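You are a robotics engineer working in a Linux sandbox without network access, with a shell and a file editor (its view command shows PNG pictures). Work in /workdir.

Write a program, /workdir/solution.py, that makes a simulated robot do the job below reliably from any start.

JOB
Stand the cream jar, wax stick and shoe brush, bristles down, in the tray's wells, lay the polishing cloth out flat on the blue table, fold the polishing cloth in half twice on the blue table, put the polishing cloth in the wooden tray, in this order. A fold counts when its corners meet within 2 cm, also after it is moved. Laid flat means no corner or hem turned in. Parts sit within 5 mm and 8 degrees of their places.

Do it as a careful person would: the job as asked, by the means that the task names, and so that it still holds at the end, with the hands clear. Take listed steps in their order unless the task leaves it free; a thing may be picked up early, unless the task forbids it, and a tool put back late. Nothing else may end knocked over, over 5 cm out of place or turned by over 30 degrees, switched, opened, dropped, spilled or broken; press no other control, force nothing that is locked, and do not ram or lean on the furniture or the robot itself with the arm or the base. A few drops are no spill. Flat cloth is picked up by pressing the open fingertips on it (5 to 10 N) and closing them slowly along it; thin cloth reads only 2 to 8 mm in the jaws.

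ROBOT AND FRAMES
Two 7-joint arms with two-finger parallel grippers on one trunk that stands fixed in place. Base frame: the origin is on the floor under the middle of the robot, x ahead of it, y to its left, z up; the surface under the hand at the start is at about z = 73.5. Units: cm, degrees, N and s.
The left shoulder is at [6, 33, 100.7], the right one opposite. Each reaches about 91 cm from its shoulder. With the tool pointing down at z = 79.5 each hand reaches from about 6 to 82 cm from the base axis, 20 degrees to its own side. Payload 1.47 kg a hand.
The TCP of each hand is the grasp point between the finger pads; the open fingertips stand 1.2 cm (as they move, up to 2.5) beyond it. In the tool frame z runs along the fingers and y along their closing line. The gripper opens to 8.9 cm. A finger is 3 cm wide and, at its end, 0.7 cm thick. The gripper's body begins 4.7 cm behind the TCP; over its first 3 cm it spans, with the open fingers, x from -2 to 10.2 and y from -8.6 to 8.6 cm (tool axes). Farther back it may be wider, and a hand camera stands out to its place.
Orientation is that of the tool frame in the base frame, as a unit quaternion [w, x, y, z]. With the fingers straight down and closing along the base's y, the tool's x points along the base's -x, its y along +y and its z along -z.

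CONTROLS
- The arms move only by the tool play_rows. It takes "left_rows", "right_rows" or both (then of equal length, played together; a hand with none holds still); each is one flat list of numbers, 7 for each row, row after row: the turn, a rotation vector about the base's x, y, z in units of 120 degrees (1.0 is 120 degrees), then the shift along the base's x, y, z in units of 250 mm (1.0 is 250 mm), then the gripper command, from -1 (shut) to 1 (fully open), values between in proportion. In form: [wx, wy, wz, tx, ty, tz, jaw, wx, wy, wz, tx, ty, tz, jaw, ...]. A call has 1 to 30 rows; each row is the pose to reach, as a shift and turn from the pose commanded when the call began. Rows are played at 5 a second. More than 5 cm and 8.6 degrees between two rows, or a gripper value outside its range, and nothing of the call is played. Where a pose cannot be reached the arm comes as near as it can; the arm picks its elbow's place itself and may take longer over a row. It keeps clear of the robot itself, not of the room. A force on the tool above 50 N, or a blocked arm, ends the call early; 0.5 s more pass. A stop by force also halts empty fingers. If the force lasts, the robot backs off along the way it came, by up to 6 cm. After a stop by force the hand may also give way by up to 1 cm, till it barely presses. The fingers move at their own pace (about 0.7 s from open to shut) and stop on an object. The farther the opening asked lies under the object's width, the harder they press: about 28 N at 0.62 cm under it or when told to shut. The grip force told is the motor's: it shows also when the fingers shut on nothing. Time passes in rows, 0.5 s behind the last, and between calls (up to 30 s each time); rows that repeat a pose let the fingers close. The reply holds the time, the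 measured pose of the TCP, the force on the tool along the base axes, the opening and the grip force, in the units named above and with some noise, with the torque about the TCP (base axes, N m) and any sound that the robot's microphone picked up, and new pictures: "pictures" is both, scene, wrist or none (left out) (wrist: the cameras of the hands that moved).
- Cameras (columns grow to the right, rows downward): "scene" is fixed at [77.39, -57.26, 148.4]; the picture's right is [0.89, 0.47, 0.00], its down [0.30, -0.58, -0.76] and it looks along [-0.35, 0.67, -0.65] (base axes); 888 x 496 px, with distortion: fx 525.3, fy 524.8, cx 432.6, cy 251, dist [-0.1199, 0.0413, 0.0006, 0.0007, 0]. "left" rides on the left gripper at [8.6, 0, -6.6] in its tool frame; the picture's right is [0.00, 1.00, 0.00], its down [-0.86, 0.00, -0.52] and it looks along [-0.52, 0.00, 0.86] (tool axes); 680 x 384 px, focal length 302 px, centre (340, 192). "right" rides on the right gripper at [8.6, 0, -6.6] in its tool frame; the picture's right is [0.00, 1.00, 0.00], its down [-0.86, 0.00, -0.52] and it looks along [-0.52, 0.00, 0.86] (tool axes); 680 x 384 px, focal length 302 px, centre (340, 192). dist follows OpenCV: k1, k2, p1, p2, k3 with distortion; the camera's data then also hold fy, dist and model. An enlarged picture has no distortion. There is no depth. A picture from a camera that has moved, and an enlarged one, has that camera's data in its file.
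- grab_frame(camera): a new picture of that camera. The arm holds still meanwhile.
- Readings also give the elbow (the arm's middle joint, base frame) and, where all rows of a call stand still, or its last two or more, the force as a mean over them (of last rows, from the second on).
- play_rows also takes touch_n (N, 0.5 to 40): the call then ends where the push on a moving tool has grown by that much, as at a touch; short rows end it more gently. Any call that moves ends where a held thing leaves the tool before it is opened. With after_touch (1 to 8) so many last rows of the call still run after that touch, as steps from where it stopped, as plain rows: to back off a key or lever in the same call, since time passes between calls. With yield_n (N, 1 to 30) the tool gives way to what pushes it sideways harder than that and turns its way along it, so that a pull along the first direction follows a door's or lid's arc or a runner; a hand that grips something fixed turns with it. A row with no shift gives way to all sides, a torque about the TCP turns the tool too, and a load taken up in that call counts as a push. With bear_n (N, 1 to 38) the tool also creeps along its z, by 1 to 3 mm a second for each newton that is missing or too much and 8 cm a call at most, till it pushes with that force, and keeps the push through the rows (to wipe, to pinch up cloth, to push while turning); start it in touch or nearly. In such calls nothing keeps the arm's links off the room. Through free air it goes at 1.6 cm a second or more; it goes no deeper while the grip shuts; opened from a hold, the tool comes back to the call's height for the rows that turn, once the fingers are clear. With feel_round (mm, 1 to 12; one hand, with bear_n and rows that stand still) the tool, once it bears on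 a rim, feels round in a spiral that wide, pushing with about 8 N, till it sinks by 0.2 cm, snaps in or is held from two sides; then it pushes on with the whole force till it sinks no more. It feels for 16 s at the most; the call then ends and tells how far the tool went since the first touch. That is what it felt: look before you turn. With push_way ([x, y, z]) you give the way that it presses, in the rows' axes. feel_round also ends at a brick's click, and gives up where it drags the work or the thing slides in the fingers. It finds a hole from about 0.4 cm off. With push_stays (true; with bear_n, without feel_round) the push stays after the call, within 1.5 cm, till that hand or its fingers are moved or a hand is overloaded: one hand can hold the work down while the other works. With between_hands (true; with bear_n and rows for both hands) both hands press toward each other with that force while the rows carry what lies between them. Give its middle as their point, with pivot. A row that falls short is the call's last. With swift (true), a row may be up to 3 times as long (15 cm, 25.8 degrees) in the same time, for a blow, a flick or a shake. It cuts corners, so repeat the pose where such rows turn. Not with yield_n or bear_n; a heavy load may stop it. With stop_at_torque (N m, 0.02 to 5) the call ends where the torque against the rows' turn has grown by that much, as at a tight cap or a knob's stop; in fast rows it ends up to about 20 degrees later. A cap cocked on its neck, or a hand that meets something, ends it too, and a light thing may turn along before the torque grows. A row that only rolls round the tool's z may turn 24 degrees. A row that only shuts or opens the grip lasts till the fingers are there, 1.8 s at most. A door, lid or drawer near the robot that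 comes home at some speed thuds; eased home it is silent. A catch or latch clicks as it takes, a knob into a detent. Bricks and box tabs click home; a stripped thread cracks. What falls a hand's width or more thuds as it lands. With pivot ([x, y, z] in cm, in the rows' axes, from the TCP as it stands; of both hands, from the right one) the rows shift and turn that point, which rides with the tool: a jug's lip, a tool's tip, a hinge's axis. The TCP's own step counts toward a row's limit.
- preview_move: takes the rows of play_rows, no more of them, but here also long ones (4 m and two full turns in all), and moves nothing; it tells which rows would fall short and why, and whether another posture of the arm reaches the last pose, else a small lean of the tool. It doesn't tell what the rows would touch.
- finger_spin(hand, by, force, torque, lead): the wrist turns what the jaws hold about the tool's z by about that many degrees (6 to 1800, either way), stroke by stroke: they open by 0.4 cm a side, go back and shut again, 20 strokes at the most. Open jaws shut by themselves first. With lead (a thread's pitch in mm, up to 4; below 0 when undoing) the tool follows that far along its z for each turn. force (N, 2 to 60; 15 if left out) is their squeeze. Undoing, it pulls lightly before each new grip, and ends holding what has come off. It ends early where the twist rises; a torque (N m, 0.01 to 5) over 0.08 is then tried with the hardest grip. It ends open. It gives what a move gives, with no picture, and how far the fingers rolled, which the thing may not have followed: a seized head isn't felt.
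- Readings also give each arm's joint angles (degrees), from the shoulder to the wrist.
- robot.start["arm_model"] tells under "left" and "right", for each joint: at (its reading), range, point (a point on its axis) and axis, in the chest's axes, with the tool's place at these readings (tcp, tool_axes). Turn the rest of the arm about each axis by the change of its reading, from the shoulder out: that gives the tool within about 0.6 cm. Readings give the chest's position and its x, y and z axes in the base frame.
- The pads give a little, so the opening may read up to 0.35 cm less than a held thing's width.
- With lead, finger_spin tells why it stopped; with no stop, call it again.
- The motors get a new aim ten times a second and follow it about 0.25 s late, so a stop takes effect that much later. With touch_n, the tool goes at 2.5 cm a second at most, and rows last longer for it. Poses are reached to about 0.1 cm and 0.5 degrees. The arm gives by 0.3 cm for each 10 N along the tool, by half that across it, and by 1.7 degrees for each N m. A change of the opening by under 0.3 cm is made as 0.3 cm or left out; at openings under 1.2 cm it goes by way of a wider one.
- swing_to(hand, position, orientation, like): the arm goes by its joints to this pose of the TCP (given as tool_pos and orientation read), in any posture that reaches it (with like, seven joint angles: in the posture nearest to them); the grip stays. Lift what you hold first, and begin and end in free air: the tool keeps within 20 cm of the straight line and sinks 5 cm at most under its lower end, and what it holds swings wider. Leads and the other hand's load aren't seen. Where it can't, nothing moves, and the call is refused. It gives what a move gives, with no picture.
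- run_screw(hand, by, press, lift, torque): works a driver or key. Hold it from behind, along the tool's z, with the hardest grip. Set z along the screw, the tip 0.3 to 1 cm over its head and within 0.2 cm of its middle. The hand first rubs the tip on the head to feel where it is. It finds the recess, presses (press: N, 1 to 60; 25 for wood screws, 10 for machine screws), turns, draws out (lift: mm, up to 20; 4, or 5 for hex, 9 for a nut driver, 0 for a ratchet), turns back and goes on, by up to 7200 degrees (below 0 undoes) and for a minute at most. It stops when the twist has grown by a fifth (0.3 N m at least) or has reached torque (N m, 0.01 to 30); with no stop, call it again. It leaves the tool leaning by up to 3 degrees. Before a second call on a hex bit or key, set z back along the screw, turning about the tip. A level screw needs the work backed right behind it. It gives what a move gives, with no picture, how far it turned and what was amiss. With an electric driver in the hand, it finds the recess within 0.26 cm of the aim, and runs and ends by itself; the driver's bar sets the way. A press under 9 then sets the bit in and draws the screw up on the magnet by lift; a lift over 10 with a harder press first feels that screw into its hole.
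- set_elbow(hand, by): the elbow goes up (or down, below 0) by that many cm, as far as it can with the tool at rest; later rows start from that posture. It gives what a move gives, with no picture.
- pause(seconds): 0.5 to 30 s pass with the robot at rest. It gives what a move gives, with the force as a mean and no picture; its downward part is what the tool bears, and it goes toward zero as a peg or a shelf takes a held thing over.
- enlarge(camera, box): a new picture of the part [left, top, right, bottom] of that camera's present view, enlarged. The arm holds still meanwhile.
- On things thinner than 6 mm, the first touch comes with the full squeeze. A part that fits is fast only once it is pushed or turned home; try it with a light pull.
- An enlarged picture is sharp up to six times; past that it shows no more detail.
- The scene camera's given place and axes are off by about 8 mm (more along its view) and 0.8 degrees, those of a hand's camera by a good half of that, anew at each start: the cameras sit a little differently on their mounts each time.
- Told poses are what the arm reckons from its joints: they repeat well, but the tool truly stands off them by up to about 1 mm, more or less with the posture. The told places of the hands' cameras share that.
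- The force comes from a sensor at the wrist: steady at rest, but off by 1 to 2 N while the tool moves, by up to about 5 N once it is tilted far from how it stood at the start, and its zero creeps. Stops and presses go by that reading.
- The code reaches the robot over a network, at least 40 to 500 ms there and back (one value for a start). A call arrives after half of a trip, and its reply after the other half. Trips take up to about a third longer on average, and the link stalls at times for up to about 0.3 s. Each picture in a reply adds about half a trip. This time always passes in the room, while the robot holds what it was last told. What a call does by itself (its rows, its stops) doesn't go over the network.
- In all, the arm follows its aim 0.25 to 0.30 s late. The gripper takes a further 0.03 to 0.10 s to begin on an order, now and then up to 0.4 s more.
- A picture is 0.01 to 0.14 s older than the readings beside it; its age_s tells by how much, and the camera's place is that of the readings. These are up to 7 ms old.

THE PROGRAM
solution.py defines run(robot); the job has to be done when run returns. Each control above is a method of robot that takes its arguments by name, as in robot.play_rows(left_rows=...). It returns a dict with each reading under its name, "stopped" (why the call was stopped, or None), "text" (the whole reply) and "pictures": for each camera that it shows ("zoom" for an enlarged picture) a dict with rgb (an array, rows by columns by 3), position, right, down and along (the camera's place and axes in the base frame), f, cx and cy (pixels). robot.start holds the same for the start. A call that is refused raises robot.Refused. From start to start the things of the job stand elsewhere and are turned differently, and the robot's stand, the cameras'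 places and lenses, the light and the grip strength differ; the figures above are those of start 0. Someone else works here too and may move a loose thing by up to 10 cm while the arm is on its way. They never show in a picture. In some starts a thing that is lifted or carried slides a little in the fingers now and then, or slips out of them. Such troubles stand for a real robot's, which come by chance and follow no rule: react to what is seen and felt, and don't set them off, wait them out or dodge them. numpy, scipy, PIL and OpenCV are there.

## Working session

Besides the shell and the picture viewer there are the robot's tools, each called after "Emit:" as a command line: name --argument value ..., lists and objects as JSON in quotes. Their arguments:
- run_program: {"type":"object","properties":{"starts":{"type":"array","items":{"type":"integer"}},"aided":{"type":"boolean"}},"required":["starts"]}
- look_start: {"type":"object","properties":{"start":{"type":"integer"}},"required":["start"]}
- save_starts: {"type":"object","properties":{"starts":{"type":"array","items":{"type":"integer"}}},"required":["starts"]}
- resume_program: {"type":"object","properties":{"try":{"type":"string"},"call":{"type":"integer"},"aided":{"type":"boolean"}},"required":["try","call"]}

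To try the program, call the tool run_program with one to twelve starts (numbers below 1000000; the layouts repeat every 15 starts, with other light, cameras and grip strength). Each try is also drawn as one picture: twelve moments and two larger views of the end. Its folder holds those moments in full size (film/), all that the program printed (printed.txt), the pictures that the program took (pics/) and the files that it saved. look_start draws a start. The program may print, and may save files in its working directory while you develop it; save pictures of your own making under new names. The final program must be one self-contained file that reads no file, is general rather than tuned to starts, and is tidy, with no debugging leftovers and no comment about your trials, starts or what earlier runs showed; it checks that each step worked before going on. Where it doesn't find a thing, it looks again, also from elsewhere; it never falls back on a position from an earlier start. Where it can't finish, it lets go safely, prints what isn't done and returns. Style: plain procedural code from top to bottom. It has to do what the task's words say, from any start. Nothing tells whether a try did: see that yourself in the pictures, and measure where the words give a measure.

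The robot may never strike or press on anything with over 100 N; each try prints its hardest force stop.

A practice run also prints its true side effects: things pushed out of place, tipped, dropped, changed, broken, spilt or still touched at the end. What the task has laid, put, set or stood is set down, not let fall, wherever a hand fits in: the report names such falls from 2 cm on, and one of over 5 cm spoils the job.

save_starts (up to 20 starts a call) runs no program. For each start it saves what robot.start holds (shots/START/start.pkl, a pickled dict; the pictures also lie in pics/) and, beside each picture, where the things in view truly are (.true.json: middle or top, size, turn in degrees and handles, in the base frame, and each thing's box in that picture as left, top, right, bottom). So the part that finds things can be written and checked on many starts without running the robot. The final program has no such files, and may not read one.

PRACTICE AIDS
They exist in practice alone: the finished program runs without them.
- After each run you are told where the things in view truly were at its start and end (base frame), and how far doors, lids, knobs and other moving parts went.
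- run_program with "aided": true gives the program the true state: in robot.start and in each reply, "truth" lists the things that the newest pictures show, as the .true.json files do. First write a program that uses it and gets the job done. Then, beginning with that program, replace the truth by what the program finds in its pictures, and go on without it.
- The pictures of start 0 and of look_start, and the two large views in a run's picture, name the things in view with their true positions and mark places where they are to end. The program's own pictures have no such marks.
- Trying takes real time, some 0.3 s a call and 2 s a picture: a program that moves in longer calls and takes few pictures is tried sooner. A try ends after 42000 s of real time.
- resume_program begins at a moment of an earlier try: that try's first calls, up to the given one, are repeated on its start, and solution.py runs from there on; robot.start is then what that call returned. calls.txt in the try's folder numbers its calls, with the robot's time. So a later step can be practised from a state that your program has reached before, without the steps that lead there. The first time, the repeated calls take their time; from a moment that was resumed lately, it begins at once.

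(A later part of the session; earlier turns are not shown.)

View /workdir/tmp/a.png

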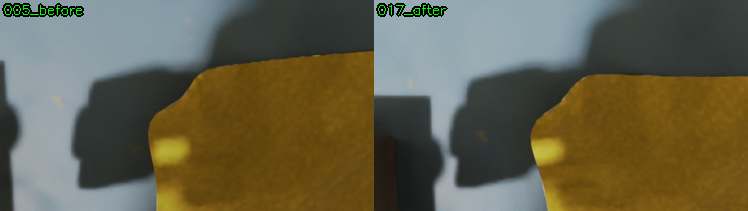

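```bash
cd /workdir && ls && wc -l src/*.py && cat src/a_core.py
```

```text
build.py
cu.py
dev.py
ed.py
exp.py
lg.sh
mont.py
old
pics
pm.py
runs
shots
sol_lib.py
solution.py
src
start0
t_b8.py
t_br.py
t_cal.py
t_ch.py
t_cl.py
t_col.py
t_d.py
t_e.py
t_edge.py
t_f.py
t_g.py
t_h.py
t_i.py
t_it.py
t_it2.py
t_j.py
t_jar.py
t_ov.py
t_p.py
t_plan.py
t_r.py
t_s.py
t_x.py
tmp
v.py
v2.py
v3.py
x1.py
x_head.py
xl3.py
xl4.py
xlib.py
xlib2.py
  315 src/a_core.py
  409 src/b_vision.py
  355 src/c_items.py
  102 src/d_cloth.py
  341 src/e_spread.py
  232 src/f_fold.py
   48 src/y_main.py
 1802 total
"""Stand the jar, wax stick and brush in the tray; spread, fold and stow the cloth.

Lengths are in cm and angles in degrees, in the robot's base frame.  A hand pose is
(position, heading of the tool's x axis, lean), where the lean is a horizontal vector
that tells which way and by how many degrees the fingers point off the vertical.
"""
import re
from itertools import islice, product

import cv2
import numpy as np
from scipy import ndimage
from scipy.optimize import least_squares
from scipy.spatial.distance import cdist
from scipy.spatial.transform import Rotation
import time, pickle  #DBG
np.set_printoptions(precision=2, suppress=True, linewidth=200)  #DBG

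HANDS = ("left", "right")
OTHER = {"left": "right", "right": "left"}
SIDE = {"left": 1.0, "right": -1.0}
SHOULDER = {"left": np.array([6.0, 33.0, 100.7]), "right": np.array([6.0, -33.0, 100.7])}
ARM_LENGTH, WRIST_BACK, WRIST_ASIDE = 64.9, 24.7, 7.6
FULL_OPEN = 8.89
CAMERA_IN_TOOL = np.array([8.6, 0.0, -6.6])
CAMERA_PITCH = 31.0
UP = np.array([0.0, 0.0, 1.0])

TRAY_SIZE, TRAY_HEIGHT, TRAY_FLOOR = (27.0, 20.0), 2.6, 0.6
BAY_MIDDLE, BAY_SIZE = np.array([-3.5, 0.0]), 18.8
WELLS = {"cream jar": np.array([9.75, -3.05]), "wax stick": np.array([9.75, -7.8]),
         "shoe brush": np.array([9.75, 4.75])}
CLOTH_SIZE = 30.0

S = {}
LOG = [None]  #DBG
def note(*a):  #DBG
    if LOG[0] is None: LOG[0] = open('log.txt', 'w'); LOG.append(time.time())  #DBG
    print('[%.0f/%.0f #%d]' % (S.get('now', {}).get('t', 0), time.time() - LOG[1], S.get('calls', 0)), *[round(float(x), 2) if isinstance(x, (float, np.floating)) else x for x in a], file=LOG[0], flush=True)  #DBG
def tr(name, key=None):  #DBG
    for t in S.get('truth', []):  #DBG
        if t['name'] == name and (key is None or key in t): return t if key is None else t[key]  #DBG


# ---------------------------------------------------------------- geometry

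def unit(v):
    v = np.asarray(v, float)
    return v / np.maximum(np.linalg.norm(v, axis=-1, keepdims=True), 1e-9)


def length(v):
    return np.linalg.norm(v, axis=-1)


def way(angle):
    return np.array([np.cos(np.radians(angle)), np.sin(np.radians(angle))])


def angle_of(v):
    return float(np.degrees(np.arctan2(v[1], v[0])))


def nearest_turn(angle, to, period=360.0):
    return angle + period * round((to - angle) / period)


def at_height(xy, height):
    """The point at this height over the table."""
    return np.array([xy[0], xy[1], S["z"] + height])


def about(axis, angle):
    return Rotation.from_rotvec(np.radians(angle) * np.asarray(axis, float)).as_matrix()


def rectangle(middle, size):
    return np.asarray(middle) + np.array([[-1, -1], [1, -1], [1, 1], [-1, 1]]) * np.asarray(size) / 2


def circle(middle, radius, count=24):
    return np.asarray(middle) + radius * way(np.arange(count) * 360 / count).T


def lathe(*rings):
    return np.vstack([np.c_[circle((0, 0), radius, 20), np.full(20, z)] for radius, z in rings])


def tool_axes(heading, lean):
    leaning = Rotation.from_rotvec(np.radians([lean[1], -lean[0], 0.0])).as_matrix()
    return leaning @ about(UP, heading) @ np.diag([1.0, -1.0, -1.0])


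def heading_and_lean(axes, near):
    z = axes[:, 2]
    lean = unit(z[:2]) * np.degrees(np.arctan2(length(z[:2]), -z[2]))
    x = Rotation.from_rotvec(np.radians([-lean[1], lean[0], 0.0])).apply(axes[:, 0])
    return nearest_turn(angle_of(x), near), lean


def pose(position, heading, lean=(0.0, 0.0)):
    return np.array(position, float), float(heading), np.array(lean, float)


def shifted(hand_pose, by):
    return pose(hand_pose[0] + by, hand_pose[1], hand_pose[2])


def tip_length(opening):
    """How far the fingertips stand beyond the TCP."""
    return float(np.interp(opening, [0, 1.5, 3, 5, 7, 8.9], [2.45, 2.5, 2.47, 2.3, 1.87, 1.25]))


def outward(hand, point):
    return angle_of(np.asarray(point)[:2] - SHOULDER[hand][:2])


def spare_reach(hand, hand_pose):
    """How much arm length is left at this pose; below zero it is out of reach."""
    position, heading, lean = hand_pose
    if abs(heading - outward(hand, position)) > 158:
        return -99.0
    z = tool_axes(heading, lean)[:, 2]
    arm = position - WRIST_BACK * z - SHOULDER[hand]
    along = arm @ z
    return ARM_LENGTH - np.hypot(along, length(arm - along * z) - WRIST_ASIDE)


def reaching(hand, position, heading, lean=(0.0, 0.0), spare=1.0):
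    """This pose, with the fingers leaning outward as far as is needed to reach it."""
    for extra in range(0, 60, 2):
        candidate = pose(position, heading, np.array(lean) + extra * way(outward(hand, position)))
        if spare_reach(hand, candidate) >= spare:
            break
    return candidate


# ---------------------------------------------------------------- room for the hand

def finger_points(width):
    tip = tip_length(width)
    return np.array([[x, side * (width / 2 + y), tip - back] for side in (-1, 1) for x in (-1.5, 0, 1.5)
                     for back, thick in ((0, 0.7), (1.5, 1.1), (3, 1.5), (5, 2.2)) for y in (0, thick)])


def body_points(width):
    knuckles = [[x, y * (width / 2 + 4.2), -4.7] for x in (-2, 2) for y in (-1, -0.6, 0, 0.6, 1)]
    camera = [[x, y, z] for x in (6, 8, 10.2) for y in (-4.7, -2.3, 0, 2.3, 4.7) for z in (-4.7, -8)]
    return np.vstack([knuckles, camera, lathe((5.6, -8.0), (5.6, -15.0), (5.6, -25.0))[::2]])


def in_base(points, hand_pose):
    return hand_pose[0] + points @ tool_axes(*hand_pose[1:]).T


def intrusions(points):
    """How deep each point is in the space kept for things behind, left of and right of the table."""
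    x, y, height = points[:, 0], points[:, 1], points[:, 2] - S["z"]
    (_, right), (far, left) = S["table"]
    return np.array([np.minimum(x - far, 2.0 * (height - 18.5)),
                     np.minimum(y - left - 5.5, 8.0 + 1.5 * np.maximum(x - far + 26.0, 0.0) - height),
                     np.minimum(right - 4.0 - y, 14.0 - height)])


def kept_clear(hand_pose, width):
    """This pose, pushed back toward the table as far as the hand intrudes on the surroundings."""
    if S["table"] is None:
        return hand_pose
    behind, left, right = np.maximum(intrusions(in_base(body_points(width), hand_pose)).max(1), 0.0)
    return shifted(hand_pose, [-behind, right - left, 0.0])


# ---------------------------------------------------------------- motion

def tcp(hand):
    return np.array(S["now"][hand + "_tool_pos"], float)


def axes_now(hand):
    w, x, y, z = S["now"][hand + "_orientation"]
    return Rotation.from_quat([x, y, z, w]).as_matrix()


def pose_now(hand):
    roll = SIDE[hand] * S["now"][hand + "_joint angles"][6]
    return pose(tcp(hand), *heading_and_lean(axes_now(hand), outward(hand, tcp(hand)) + roll))


def opening(hand):
    return float(S["now"][hand + "_grip_width"])


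def force(hand):
    return np.array(S["now"][hand + "_ft_force"], float)


def jaw_command(width):
    return float(np.clip(2 * width / FULL_OPEN - 1, -1, 1))


def play(rows, **options):
    """Play rows for one or both hands; tells whether the call was stopped early."""
    flat = {hand + "_rows": [float(v) for row in own for v in row] for hand, own in rows.items()}
    S["now"] = S["robot"].play_rows(pictures="none", **flat, **options)
    S['calls'] = S.get('calls', 0) + 1; S['truth'] = S['now'].get('truth', [])  #DBG
    for l in S['now']['text'].split('\n'):  #DBG
        if not l.startswith(('t:', 'left_', 'right_', 'chest')) and 'joints allow' not in l and 'as much as was asked' not in l and 'stops so far' not in l: note('   !!', l[:230])  #DBG
    return bool(S["now"]["stopped"])


def spaced(paths, step):
    """The hands' paths with poses put in between, in step with each other and near enough to be rows."""
    track = {hand: [pose_now(hand)] for hand in paths}
    for leg in zip(*paths.values()):
        starts = [own[-1] for own in track.values()]
        count = max(max(length(b[0] - a[0]) / step, np.hypot(b[1] - a[1], length(b[2] - a[2])) / 7.8)
                    for a, b in zip(starts, leg))
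        count = max(1, int(np.ceil(count - 1e-6)))
        for own, a, b in zip(track.values(), starts, leg):
            own += [tuple(u + (v - u) * (i + 1) / count for u, v in zip(a, b)) for i in range(count)]
    return track


def rows_to(hand, poses, widths=None):
    """The rows that take this hand from where it is through these poses and openings."""
    origin, back = tcp(hand), axes_now(hand).T
    widths = [S["width"][hand]] * len(poses) if widths is None else widths
    return [[*Rotation.from_matrix(tool_axes(heading, lean) @ back).as_rotvec(degrees=True) / 120,
             *(position - origin) / 25, jaw_command(width)] for (position, heading, lean), width in zip(poses, widths)]


def reachable(paths):
    """Whether the arms can follow these paths together."""
    rows = {hand + "_rows": np.ravel(rows_to(hand, poses)).tolist() for hand, poses in paths.items()}
    try:
        text = S["robot"].preview_move(**rows)["text"]
    except S["robot"].Refused:
        note('preview refused')  #DBG
        return False
    if "fall short" in text: note('preview', text[:150].replace('\n', ' '))  #DBG
    return "fall short" not in text


def move(paths, step=4.0, widths=None, settle=1, **options):
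    """Take each hand through its list of poses, in step; tells whether it was stopped."""
    S["width"].update(widths or {})
    ahead = {hand: [kept_clear(own, S["width"][hand]) for own in poses[1:] + poses[-1:] * settle]
             for hand, poses in spaced(paths, step).items()}
    shortfalls = 0
    while all(ahead.values()):
        track = spaced(ahead, min(step + 0.5, 4.9))
        if play({hand: rows_to(hand, poses[1:31]) for hand, poses in track.items()}, **options):
            return True
        short = re.search(r"out of reach.*?row (\d+)", S["now"]["text"])
        shortfalls += short is not None
        if shortfalls > 3:
            return True
        ahead = {hand: poses[31 if short is None else int(short[1]) + 1:] for hand, poses in track.items()}
    return False


def unwind(hand):
    """Bring the arm back to its first posture if its shoulder has wound far from it; the tool stays."""
    if np.abs(np.subtract(S["now"][hand + "_joint angles"], S["posture"][hand]))[[0, 2]].max() > 55:
        note('unwind', hand, S["now"][hand + "_joint angles"], S["posture"][hand])  #DBG
        try:
            S["now"] = S["robot"].swing_to(hand=hand, position=tcp(hand).tolist(), like=S["posture"][hand],
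                                           orientation=S["now"][hand + "_orientation"])
        except S["robot"].Refused:
            note('unwind refused')  #DBG
            pass


def go(hand, *poses, width=None, **options):
    return move({hand: list(poses)}, widths=None if width is None else {hand: width}, **options)


def set_jaws(widths, rows=1, wait=2, **options):
    """Open or shut the fingers over so many rows, with the hands at rest."""
    ramp = {hand: np.linspace(opening(hand), width, rows + 1)[1:] for hand, width in widths.items()}
    S["width"].update(widths)
    return play({hand: [[0] * 6 + [jaw_command(w)] for w in [*own, *[own[-1]] * wait]]
                 for hand, own in ramp.items()}, **options)


def touch_down(hand, depth, push=3.0, step=0.3):
    """Lower the hand by at most this depth; tells whether it met something."""
    return go(hand, shifted(pose_now(hand), -depth * UP), step=step, settle=0, touch_n=push)


def parked(hand):
    return pose([36.0, SIDE[hand] * 47.0 - 5.0, S["z"] + 32.0], SIDE[hand] * 10.0)


def raised(hand, height):
    """The present pose, lifted to at least this height over the table."""
    position, heading, lean = pose_now(hand)
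    return reaching(hand, at_height(position, max(height, position[2] - S["z"])), heading, lean, spare=0.3)


def park(*hands):
    hands = [hand for hand in hands if length(tcp(hand) - parked(hand)[0]) > 2]
    if hands:
        move({hand: [raised(hand, 18.0), parked(hand)] for hand in hands}, step=4.8, settle=0)


def approach(hand, target, height):
    """A path to this pose that keeps at this height over the table on its way."""
    over = reaching(hand, at_height(target[0], max(height, target[0][2] - S["z"])), *target[1:], spare=0.3)
    return [raised(hand, height), over, target]


def travel(targets, widths=None, height=14.0):
    """Bring empty hands to these poses, keeping above the things on the table."""
    return move({hand: approach(hand, target, height) for hand, target in targets.items()}, step=4.8, widths=widths)
```

```bash
cd /workdir && cat src/b_vision.py
```

```text
# ---------------------------------------------------------------- cameras

def take_picture(hand):
    """A picture from a hand's camera, with what is needed to measure in it."""
    reply = S["robot"].grab_frame(camera=hand)
    S['calls'] = S.get('calls', 0) + 1; S['truth'] = reply.get('truth', [])  #DBG
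    return prepare(reply["pictures"][hand], hand, opening(hand))


def prepare(raw, hand, width):
    rgb = np.ascontiguousarray(raw["rgb"])
    picture = {"hand": hand, "width": width, "rgb": rgb, "f": raw["f"],
               "centre": np.array([raw["cx"], raw["cy"]]) - 0.5,
               "told_place": np.array(raw["position"], float),
               "told_axes": np.array([raw["right"], raw["down"], raw["along"]], float)}
    picture["log"] = np.log(cv2.GaussianBlur(rgb.astype(np.float32), (0, 0), 0.8) + 12)
    picture["clear"] = ~finger_mask(picture)
    picture['n'] = S.get('calls', 0)  #DBG
    return picture


def camera_of(picture, mount=None):
    """The camera's place and axes, corrected for how it sits on its mount."""
    mount = S["mount"][picture["hand"]] if mount is None else mount
    turn = Rotation.from_rotvec(np.radians(mount[3:])).as_matrix()
    return picture["told_place"] + mount[:3] @ picture["told_axes"], turn @ picture["told_axes"]


def project(picture, points, mount=None):
    place, axes = camera_of(picture, mount)
    seen = (np.asarray(points) - place) @ axes.T
    return seen[..., :2] / np.maximum(seen[..., 2:], 0.1) * picture["f"] + picture["centre"]


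def on_level(picture, pixels, height):
    """Where the rays through these pixels meet the level at this height over the table."""
    place, axes = camera_of(picture)
    flat = (np.asarray(pixels, float) - picture["centre"]) / picture["f"]
    rays = flat @ axes[:2] + axes[2]
    return place + rays * (S["z"] + height - place[2]) / np.minimum(rays[..., 2:], -0.05)


def sample(image, pixels):
    """The image's values at these pixels; zero outside it."""
    grid = np.asarray(pixels, np.float32).reshape(-1, pixels.shape[-2], 2)
    values = cv2.remap(np.asarray(image, np.float32), grid, None, cv2.INTER_LINEAR)
    return values.reshape(pixels.shape[:-1] + image.shape[2:])


def hull_mask(picture, points, grow=0):
    mask = np.zeros(picture["rgb"].shape[:2], np.uint8)
    pixels = np.clip(project(picture, points), -3000, 3000)
    cv2.fillConvexPoly(mask, cv2.convexHull(np.round(pixels).astype(np.int32)), 1)
    return (cv2.dilate(mask, np.ones((2 * grow + 1,) * 2, np.uint8)) if grow else mask) > 0


def finger_mask(picture):
    """The pixels that the camera's own fingers may cover."""
    right, down, along = picture["told_axes"]
    sin, cos = np.sin(np.radians(CAMERA_PITCH)), np.cos(np.radians(CAMERA_PITCH))
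    axes = np.array([-cos * down - sin * along, right, cos * along - sin * down])
    half, tip = picture["width"] / 2, tip_length(picture["width"])
    mask = np.zeros(picture["rgb"].shape[:2], bool)
    for side in (-1, 1):
        finger = np.array([[x, side * (half + y), tip - back] for x in (-1.5, 1.45)
                           for back, thick in ((0.1, 0.6), (1.5, 1.1), (5.0, 1.9), (6.2, 2.6)) for y in (0, thick)])
        mask |= hull_mask(picture, picture["told_place"] + (finger - CAMERA_IN_TOOL) @ axes,
                          grow=4 if S["mount"][picture["hand"]].any() else 16)
    return mask


def view_pose(xy, height, heading=0.0, slant=0.0):
    """The pose whose camera looks at this spot from this height, slanting back by so much."""
    lean = (CAMERA_PITCH - slant) * way(heading)
    place = at_height(np.asarray(xy[:2]) + height * np.tan(np.radians(slant)) * way(heading), height)
    return pose(place - tool_axes(heading, lean) @ CAMERA_IN_TOOL, heading, lean)


def hues(picture):
    """Per pixel: how much redder than green, and how much greener than blue."""
    log = picture["log"]
    return log[..., 0] - log[..., 1], log[..., 1] - log[..., 2]


def measure_cast(picture):
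    """The camera's colour cast, from how the lit blue table looks in it."""
    warm, yellow = hues(picture)
    blue = picture["clear"] & (warm < -0.07) & (yellow < 0.12)
    if blue.sum() < 3000:
        return np.zeros(2)
    lit = blue & (picture["log"][..., 2] >= np.percentile(picture["log"][..., 2][blue], 60))
    return (np.array([np.median(warm[lit]), np.median(yellow[lit])]) - [-0.23, -0.12]) * [0.4, 0.9]


def colours(picture):
    """Masks of the blue table, the yellow cloth, red, wood and pale things."""
    if "blue" not in picture:
        cast = S["cast"][picture["hand"]]
        warm, yellow = (hue - part for hue, part in zip(hues(picture), cast))
        clear = picture["clear"]
        picture["blue"] = clear & (warm < -0.035) & (yellow < 0.25)
        picture["red"] = clear & (warm > 0.12) & (warm - yellow > 0.2)
        picture["cloth"] = clear & (yellow > 0.45 + 0.45 * np.maximum(warm, 0))
        picture["glaring"] = clear & (picture["log"][..., 1] > 5.35) & (warm < 0.09)
        picture["not blue"] = clear & ((yellow > 0.24) | (picture["log"][..., 0] > 5.3) & (warm + yellow > 0.03))
        rest = clear & ~picture["blue"] & ~picture["cloth"] & ~picture["red"]
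        picture["pale"] = rest & (warm < 0.13) & (yellow < 0.36) & (picture["log"][..., 1] > 4.2)
        picture["wood"] = rest & (warm > 0.04) & (yellow > 0.14)
    return picture


def find_edges(picture, points, tangents, reach):
    """Look across a model's edge for the picture's edge: its pixels, normals and strength."""
    pixels = project(picture, points)
    along = unit(project(picture, points + 0.05 * tangents) - pixels)
    normals = along[:, ::-1] * [1, -1]
    steps = np.arange(-reach - 1.0, reach + 1.01, 0.5)
    lines = pixels[:, None] + normals[:, None] * steps[:, None]
    profile = sum(sample(picture["log"], lines + k * along[:, None]) for k in (-1.5, 0, 1.5)) / 3
    slope = np.diff(np.exp(profile / 2), axis=1)
    grey = slope.mean(2, keepdims=True)
    slope = np.hypot(grey[..., 0], 1.5 * length(slope - grey))
    middles = (steps[1:] + steps[:-1]) / 2
    peaks = (slope[:, 1:-1] >= slope[:, :-2]) & (slope[:, 1:-1] >= slope[:, 2:])
    best = np.argmax(peaks * slope[:, 1:-1] * np.exp(-0.7 * (middles[1:-1] / reach) ** 2), axis=1) + 1
    before, peak, after = (slope[np.arange(len(best)), best + k] for k in (-1, 0, 1))
    offset = middles[best] + 0.25 * np.clip((after - before) / np.maximum(2 * peak - before - after, 1e-6), -1, 1)
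    seen = sample(picture["clear"], lines).min(1) > 0.99
    strength = np.clip((peak - 0.04) / 0.12, 0, 1) * peaks.any(1)
    return pixels + normals * offset[:, None], normals, np.where(seen, strength, -1.0)


# ---------------------------------------------------------------- table and tray

def outline(corners, spacing):
    """Points along a closed polygon, with its direction at each."""
    points, tangents = [], []
    for a, b in zip(corners, np.roll(corners, -1, 0)):
        count = max(1, int(round(length(b - a) / spacing)))
        points += [a + (b - a) * (i + 0.5) / count for i in range(count)]
        tangents += [unit(b - a)] * count
    return np.array(points), np.array(tangents)


def tray_rims():
    rims = [outline(rectangle((0, 0), TRAY_SIZE), 1.0), outline(rectangle(BAY_MIDDLE, (BAY_SIZE,) * 2), 1.0),
            outline(rectangle(WELLS["shoe brush"], (3.8, 8.9)), 0.5),
            outline(circle(WELLS["cream jar"], 2.37), 1.0), outline(circle(WELLS["wax stick"], 1.27, 16), 1.0)]
    return [np.pad(np.vstack(part), ((0, 0), (0, 1))) for part in zip(*rims)]


def on_tray(points, height=TRAY_HEIGHT, tray=None):
    """Base coordinates of points that are given along the tray's own axes."""
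    x, y, turn = S["tray"] if tray is None else tray
    points = np.asarray(points, float)[..., :2]
    return points @ about(UP, turn).T[:2] + [x, y, S["z"] + height]


def map_points(low, high, cell, height):
    xs, ys = np.arange(low[0], high[0], cell), np.arange(low[1], high[1], cell)
    return np.stack(np.broadcast_arrays(xs[:, None], ys[None], S["z"] + height), -1)


def search_tray(pictures):
    """The tray's rough place and turn: where its rims meet the most edges."""
    cell = 0.25
    grid = map_points((25, -55), (95, 55), cell, TRAY_HEIGHT)
    slopes, seen = 0.0, 0.0
    for picture in pictures:
        pixels = project(picture, grid)
        clear = ndimage.minimum_filter(sample(picture["clear"], pixels), 7) > 0.99
        level = cv2.GaussianBlur(sample(picture["log"][..., 0], pixels), (0, 0), 1.0)
        slope = np.stack(np.gradient(level), -1)
        slopes = slopes + slope / np.hypot(length(slope), 0.04)[..., None] * clear[..., None]
        seen = seen + clear
    slopes = slopes / np.maximum(seen, 1)[..., None]
    points, tangents = tray_rims()
    outside = np.abs(points[:, :2] / TRAY_SIZE).max(1) > 0.499
    best = (-np.inf, None)
    for turn in np.arange(-180, 180, 2.0):
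        spin = about(UP, turn)[:2, :2]
        cells = np.round(points[:, :2] @ spin.T / cell).astype(int) + 70
        normals = (tangents[:, [1, 0]] * [1, -1]) @ spin.T * np.where(outside, -1, 1)[:, None]
        kernel = np.zeros((141, 141, 2), np.float32)
        np.add.at(kernel, tuple(cells.T), normals)
        score = sum(cv2.filter2D(slopes[..., k].astype(np.float32), -1, kernel[..., k],
                                 borderType=cv2.BORDER_CONSTANT) for k in (0, 1))
        if score.max() > best[0]:
            best = (score.max(), [*grid[np.unravel_index(score.argmax(), score.shape)][:2], turn])
    note('search_tray', best[0] / len(points), np.array(best[1]))  #DBG
    return np.array(best[1])


def fit_tray(pictures, tray, calibrate=False, reaches=(6, 4, 2.5, 2)):
    """Refine the tray's place, and the cameras' mounts if asked; also tells the share that fits."""
    points, tangents = tray_rims()
    hands = sorted({picture["hand"] for picture in pictures}) if calibrate else []
    start = np.concatenate([tray, *[S["mount"][hand] for hand in hands]])
    values = start.copy()

    def misfit(trial):
        mounts = {hand: trial[3 + 6 * i:9 + 6 * i] for i, hand in enumerate(hands)}
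        rims = on_tray(points, tray=trial[:3])
        errors = [((project(picture, rims, mounts.get(picture["hand"])) - found) * normals).sum(1)
                  * np.maximum(strength, 0) for picture, (found, normals, strength) in zip(pictures, edges)]
        return np.concatenate([*errors, 0.1 * (trial[:3] - start[:3]), trial[3:]])

    for reach in reaches:
        rims, turned = on_tray(points, tray=values[:3]), tangents @ about(UP, values[2]).T
        edges = [find_edges(picture, rims, turned, reach) for picture in pictures]
        values = least_squares(misfit, values, loss="cauchy", f_scale=reach / 4, max_nfev=12).x
        S["mount"].update({hand: values[3 + 6 * i:9 + 6 * i] for i, hand in enumerate(hands)})
    strength = np.concatenate([edge[2] for edge in edges])
    fits = (np.abs(misfit(values)[:len(strength)]) < 1.0) & (strength > 0.5)
    return values[:3], fits.sum() / max((strength >= 0).sum(), 40)


def measure_table(pictures):
    """The blue table's lowest and highest x and y."""
    grid = map_points((20, -70), (105, 70), 0.4, 0.0)
    blue = np.any([sample(colours(picture)["blue"], project(picture, grid)) > 0.5 for picture in pictures], 0)
    labels, count = ndimage.label(ndimage.binary_opening(blue, iterations=2))
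    if not count:
        return None
    spots = grid[labels == np.argmax(np.bincount(labels[labels > 0]))][:, :2]
    return np.percentile(spots, [0.1, 99.9], axis=0) + [[-0.2], [0.2]]


def near_edge(pictures):
    """The x of the table's near edge, as exactly as these pictures show it."""
    x, ys = S["table"][0][0], np.arange(S["table"][0][1] + 3, S["table"][1][1] - 3, 0.5)
    for reach in (14, 3):
        points, spots = np.stack(np.broadcast_arrays(x, ys, S["z"]), -1), []
        for picture in pictures:
            found, _, strength = find_edges(picture, points, np.array([0.0, 1.0, 0.0]), reach)
            spots += list(on_level(picture, found[strength > 0.5], 0.0)[:, 0])
        x = np.median(spots) if len(spots) > 20 else x
    note('near edge', x, len(spots))  #DBG
    return x


# ---------------------------------------------------------------- finding the three things
# A thing's frame is (middle of its foot, its axes).

def rounded_block(size, radius, low, high):
    corners = rectangle((0, 0), np.array(size) - 2 * radius)
    return np.vstack([lathe((0.4 * radius, low), (radius, low + 0.6 * radius), (radius, high - radius),
                            (0.75 * radius, high - 0.3 * radius), (0.1 * radius, high))[::2] + [*corner, 0]
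                      for corner in corners])


# The convex parts of each thing, from the top down; the colour is that of the part named by "tinted".
THINGS = {
    "cream jar": {"width": 4.4, "span": 4.4, "height": 4.0, "grip": 3.1, "colour": "pale", "tinted": 0,
                  "parts": [lathe((2.25, 3.95)), lathe((2.2, 0.0), (2.25, 3.95))]},
    "wax stick": {"width": 2.2, "span": 2.2, "height": 5.8, "grip": 3.0, "colour": "red", "tinted": 1,
                  "parts": [lathe((0.93, 3.9), (0.93, 5.2), (0.58, 5.8)), lathe((1.1, 0.0), (1.1, 3.9))]},
    "shoe brush": {"width": 3.4, "span": 8.5, "height": 3.5, "grip": 2.8, "colour": "wood", "tinted": 0,
                   "parts": [rounded_block((8.5, 3.43), 0.6, 1.7, 3.5),
                             np.vstack([np.c_[rectangle((0, 0), (7.9, 2.9)), [z] * 4] for z in (0.0, 1.7)])]},
}


def placed(points, frame):
    return frame[0] + np.asarray(points) @ frame[1].T


def middle_of(name, frame):
    return placed(UP * THINGS[name]["height"] / 2, frame)


def silhouette(picture, points, count=48):
    """Points along the outline of a convex body as this picture shows it, with directions."""
    order = cv2.convexHull(project(picture, points).astype(np.float32), returnPoints=False)[:, 0]
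    corners = points[np.append(order, order[0])]
    run = np.append(0, np.cumsum(length(np.diff(project(picture, corners), axis=0))))
    marks = (np.arange(count) + 0.5) * run[-1] / count
    side = np.clip(np.searchsorted(run, marks) - 1, 0, len(order) - 1)
    share = ((marks - run[side]) / np.maximum(run[side + 1] - run[side], 1e-6))[:, None]
    return corners[side] * (1 - share) + corners[side + 1] * share, unit(corners[side + 1] - corners[side])


def appearance(name, picture, frame, hidden=0.0):
    """The thing's visible edges, as points and directions, and the pixels that should have its colour."""
    covered, edges, masks = np.zeros_like(picture["clear"]), [], []
    for part in THINGS[name]["parts"]:
        body = placed(np.maximum(part, [-9, -9, hidden]), frame)
        points, tangents = silhouette(picture, body)
        edges.append(np.c_[points, tangents][sample(covered, project(picture, points)) < 0.5])
        masks.append(hull_mask(picture, body) & ~covered & picture["clear"])
        covered |= hull_mask(picture, body, grow=1)
    return *np.hsplit(np.vstack(edges), 2), masks[THINGS[name]["tinted"]]


def agreement(name, picture, frame, hidden=0.0):
    """How well the picture shows the thing at this frame, by edges all round it and by colour: 0 to 1."""
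    points, tangents, tinted = appearance(name, picture, frame, hidden)
    middle, pixels = middle_of(name, frame), project(picture, points)
    tolerance = max(1.4, 0.08 * picture["f"] / length(middle - picture["told_place"]))
    found, _, strength = find_edges(picture, points, tangents, tolerance + 1)
    fits = (length(found - pixels) < tolerance) & (strength > 0.4)
    sectors = np.floor(np.arctan2(*(pixels - pixels.mean(0)).T) * 4 / np.pi) % 8
    shares = sorted(fits[own].mean() for own in [(sectors == k) & (strength >= 0) for k in range(8)] if own.sum() > 1)
    if len(shares) < 3:
        return 0.0
    coloured = colours(picture)[THINGS[name]["colour"]][tinted].sum() / max(tinted.sum(), 10)
    return (np.mean(shares) + np.mean(shares[:(len(shares) + 1) // 3])) / 2 * min(1.0, 0.15 + coloured / 0.5)


def fit_thing(name, pictures, frame, shifts, turns=(), slack=0.8, hidden=0.0):
    """Move a thing's frame along and about these axes till its outline fits; also tells how well."""
    shifts, turns = np.reshape(shifts, (-1, 3)), np.reshape(turns, (-1, 3))
    middle = middle_of(name, frame)

    def moved(values):
        turn = Rotation.from_rotvec(values[len(shifts):] @ turns / 4).as_matrix()
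        return middle + values[:len(shifts)] @ shifts + turn @ (frame[0] - middle), turn @ frame[1]

    def misfit(values):
        trial = moved(values)
        return np.concatenate([((project(picture, placed(own, trial)) - found) * normals).sum(1)
                               * np.maximum(strength, 0)
                               for picture, own, found, normals, strength in edges] + [0.6 * values])

    values = np.zeros(len(shifts) + len(turns))
    scale = max(picture["f"] / length(middle - picture["told_place"]) for picture in pictures)
    for reach in np.maximum(np.array([1, 0.7, 0.4, 0.2, 0.1]) * slack * scale, 2.0):
        current, edges = moved(values), []
        for picture in pictures:
            points, tangents, _ = appearance(name, picture, current, hidden)
            edges.append((picture, (points - current[0]) @ current[1], *find_edges(picture, points, tangents, reach)))
        values = least_squares(misfit, values, loss="cauchy", f_scale=reach / 4, max_nfev=6).x
    return moved(values), np.mean([agreement(name, picture, moved(values), hidden) for picture in pictures])


def fit_standing(name, pictures, frame, slacks=(0.3, 0.9), hidden=0.0):
    turns = [UP] if name == "shoe brush" else []
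    return max((fit_thing(name, pictures, frame, np.eye(3)[:2], turns, slack, hidden) for slack in slacks),
               key=lambda fit: fit[1])


def over_tray(points, margin=0.0, middle=(0.0, 0.0), size=TRAY_SIZE):
    local = (np.asarray(points)[..., :2] - S["tray"][:2]) @ about(UP, S["tray"][2])[:2, :2]
    return (np.abs(local - middle) < np.array(size) / 2 + margin).all(-1)


def over_bay(points, margin=0.0):
    return over_tray(points, margin, BAY_MIDDLE, BAY_SIZE)


def over_table(points, margin=0.0):
    xy = np.asarray(points)[..., :2]
    return ((xy > S["table"][0] - margin) & (xy < S["table"][1] + margin)).all(-1)


def standing_guesses(name, picture):
    """Frames at which the thing may stand on the table, by its colour and the outline of its top."""
    thing, cell = THINGS[name], 0.2
    mask = colours(picture)[thing["colour"]]
    if name == "wax stick":
        count, _, stats, middles = cv2.connectedComponentsWithStats(mask.astype(np.uint8))
        spots = [on_level(picture, middles[i], 1.8) for i in range(1, count) if stats[i, 4] >= 8]
        return [(at_height(spot, 0), np.eye(3)) for spot in spots if over_table(spot, np.array([0, 4]))][:6]
    grid = map_points(S["table"][0] - 10, S["table"][1] + 10, cell, thing["height"] - 0.2)
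    pixels = project(picture, grid)
    level = cv2.GaussianBlur(sample(picture["log"], pixels), (0, 0), 0.8)
    down, across = np.gradient(level, axis=(0, 1))
    tensor = np.stack([(down * down).sum(-1), (down * across).sum(-1), (across * across).sum(-1)], -1)
    tensor = (tensor / (tensor[..., :1] + tensor[..., 2:] + 0.006)).astype(np.float32)
    inside = sample(mask, pixels)
    top = circle((0, 0), 2.2, 40) if name == "cream jar" else rectangle((0, 0), (8.4, 3.3))
    scores, turns = [], np.arange(0, 180, 6.0 if name == "shoe brush" else 180.0)
    for turn in turns:
        corners = top @ about(UP, turn)[:2, :2].T
        points, tangents = outline(corners, 0.3)
        rim, body = np.zeros((51, 51, 3), np.float32), np.zeros((51, 51), np.float32)
        np.add.at(rim, tuple(np.round(points / cell).astype(int).T + 25),
                  np.c_[tangents[:, 1] ** 2, -2 * tangents[:, 0] * tangents[:, 1], tangents[:, 0] ** 2])
        cv2.fillConvexPoly(body, np.round(0.8 * corners[:, ::-1] / cell).astype(np.int32) + 25, 1.0)
        edge = sum(cv2.filter2D(tensor[..., k], -1, rim[..., k]) for k in range(3)) / len(points)
        scores.append(edge * cv2.filter2D(inside, -1, body / body.sum()))
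    score = np.max(scores, 0) * (over_table(grid, np.array([-1, 5])) & ~over_tray(grid))
    peaks = np.argwhere((score == ndimage.maximum_filter(score, 15)) & (score > 0.2))
    peaks = sorted(map(tuple, peaks), key=lambda peak: -score[peak])[:3]
    return [(at_height(grid[peak], 0), about(UP, turns[np.argmax([s[peak] for s in scores])])) for peak in peaks]


def in_view(picture, point, margin=15):
    pixel = project(picture, point)
    size = np.array(picture["clear"].shape[::-1])
    return bool((pixel > margin).all() and (pixel < size - margin).all()
                and picture["clear"][int(pixel[1]), int(pixel[0])])


def search_thing(name, pictures, least=0.33):
    """The frame of the thing where these pictures show it best, or None."""
    found = []
    for picture in pictures:
        for guess in standing_guesses(name, picture):
            frame, quality = fit_standing(name, [picture], guess)
            others = [other for other in pictures if other is not picture and in_view(other, middle_of(name, frame))]
            if others and quality > 0.3:
                quality = 0.6 * quality + 0.4 * fit_standing(name, others, frame, [0.5])[1]
            misses = sum(length(spot - frame[0]) < 2.0 for spot in S["misses"])
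            found += [(frame, quality - 0.1 * ~over_table(frame[0]) - 0.15 * misses)] if quality > least else []
    note('search', name, *[(f[0][:2], round(float(q), 2)) for f, q in found])  #DBG
    return max(found, key=lambda fit: fit[1], default=[None])[0]
```

```bash
cd /workdir && cat src/d_cloth.py
```

```text
# ---------------------------------------------------------------- seeing the cloth

def tray_mask(picture):
    corners = rectangle((0, 0), np.array(TRAY_SIZE) + 1.0)
    return hull_mask(picture, np.vstack([on_tray(corners, 0.0), on_tray(corners, 6.5)]))


def cloth_outline(pictures, height=0.2):
    """The outline of the cloth on the table, anticlockwise, with a point every 0.2 cm; or None."""
    grid = map_points(S["table"][0] - 4, S["table"][1] + 4, 0.1, height)
    inside, seen = True, False
    for picture in pictures:
        pixels = project(picture, grid)
        shown = sample(picture["clear"], pixels) > 0.99
        plain = over_table(grid, -1.5) & (sample(tray_mask(picture), pixels) < 0.01)
        yellow = sample(colours(picture)["cloth"], pixels) + over_bay(grid, -0.8) * sample(picture["glaring"], pixels)
        cloth = np.where(plain, sample(picture["not blue"], pixels), yellow)
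        inside = inside & (~shown | (cloth > 0.5))
        seen = seen | shown
    mask = cv2.morphologyEx((inside & seen).astype(np.uint8), cv2.MORPH_OPEN, np.ones((3, 3), np.uint8))
    mask = cv2.morphologyEx(mask, cv2.MORPH_CLOSE, cv2.getStructuringElement(cv2.MORPH_ELLIPSE, (13, 13)))
    contours = cv2.findContours(mask, cv2.RETR_EXTERNAL, cv2.CHAIN_APPROX_NONE)[0]
    contour = max(contours, key=cv2.contourArea, default=None)
    if contour is None or cv2.contourArea(contour) < 3000:
        return None
    points = ndimage.gaussian_filter1d(grid[contour[:, 0, 1], contour[:, 0, 0], :2], 1.5, axis=0, mode="wrap")
    points = points if area(points) > 0 else points[::-1]
    run = np.append(0, np.cumsum(length(np.roll(points, -1, 0) - points)))
    return np.stack([np.interp(np.arange(0, run[-1], 0.2), run[:-1], own, period=run[-1]) for own in points.T], 1)


def cross(a, b):
    return a[..., 0] * b[..., 1] - a[..., 1] * b[..., 0]


def area(polygon):
    return cross(polygon, np.roll(polygon, -1, 0)).sum() / 2


def straight_run(points):
    """How far these outline points go on nearly straight, in cm."""
    for count in range(10, min(len(points), 170), 3):
        aside = cross(points[3:count] - points[3], unit(points[count] - points[3]))
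        if np.abs(aside).max() > 0.15 + 0.008 * count:
            break
    return 0.2 * count


def outline_corners(line):
    """The outline's jutting points, each with its tip, the ways of its two legs and how like a corner it is."""
    before, after = unit(np.roll(line, 10, 0) - line), unit(np.roll(line, -10, 0) - line)
    bend = 180 - np.degrees(np.arctan2(cross(after, before), (after * before).sum(1))) % 360
    corners = []
    for index in np.flatnonzero((bend == ndimage.maximum_filter1d(bend, 17, mode="wrap")) & (bend > 30)):
        ahead = np.roll(line, -index, 0)
        sides = ahead, np.roll(ahead[::-1], 1, 0)
        legs = [unit(side[12:18].mean(0) - side[3:9].mean(0)) for side in sides]
        angle = np.degrees(np.arctan2(cross(*legs), legs[0] @ legs[1])) % 360
        starts = [side[3:9].mean(0) for side in sides]
        tip = starts[0] + legs[0] * cross(starts[1] - starts[0], legs[1]) / max(cross(*legs), 0.2)
        runs = [straight_run(side) for side in sides]
        likeness = (np.exp(-((angle - 88) / 22) ** 2) * np.exp(-(length(tip - line[index]) / 0.7) ** 2)
                    * np.prod(np.clip(np.array(runs) / 8, 0, 1) ** 0.5))
        corners.append({"index": index, "tip": tip if length(tip - line[index]) < 1 else line[index], "legs": legs,
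                        "angle": angle, "runs": runs, "likeness": likeness})
    return corners


def box_of(line):
    """The corners of the least rectangle round an outline, anticlockwise."""
    corners = cv2.boxPoints(cv2.minAreaRect(line.astype(np.float32))).astype(float)
    return corners if area(corners) > 0 else corners[::-1]


def square_of(line):
    """The four points where the sides of a squarish outline would meet."""
    tips = []
    for corner in box_of(line):
        ahead = np.roll(line, -np.argmin(length(line - corner)), 0)
        (a, u), (b, v) = [(side[12:27].mean(0), unit(side[35:50].mean(0) - side[12:27].mean(0)))
                          for side in (ahead, ahead[::-1])]
        tips.append(a + u * cross(b - a, v) / max(cross(u, v), 0.2))
    return np.array(tips)


def is_flat(line, slack):
    """Whether this is the outline of the whole cloth with nothing turned in, give or take the slack."""
    if area(line) < (CLOTH_SIZE - 1.1 - slack / 2) ** 2:
        return False
    tips = square_of(line)
    sides, apart = length(tips - np.roll(tips, 1, 0)), cdist(outline(tips, 0.2)[0], line)
    note('flat?', slack, area(line), sides, apart.min(0).max(), apart.min(1).max(), cdist(tips, line).min(1))  #DBG
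    return sides.min() > CLOTH_SIZE - 1.8 - slack and max(apart.min(0).max(), apart.min(1).max()) < 0.85 + slack


def stuck_corner(line):
    """The place where the cloth, otherwise flat, has the very tip of a corner tucked in; or None."""
    gaps = cdist(square_of(line), line) if is_flat(line, 1.0) else np.zeros((1, 1))
    worst = gaps[gaps.min(1).argmax()]
    return line[worst.argmin()] if worst.min() > 0.75 else None
```

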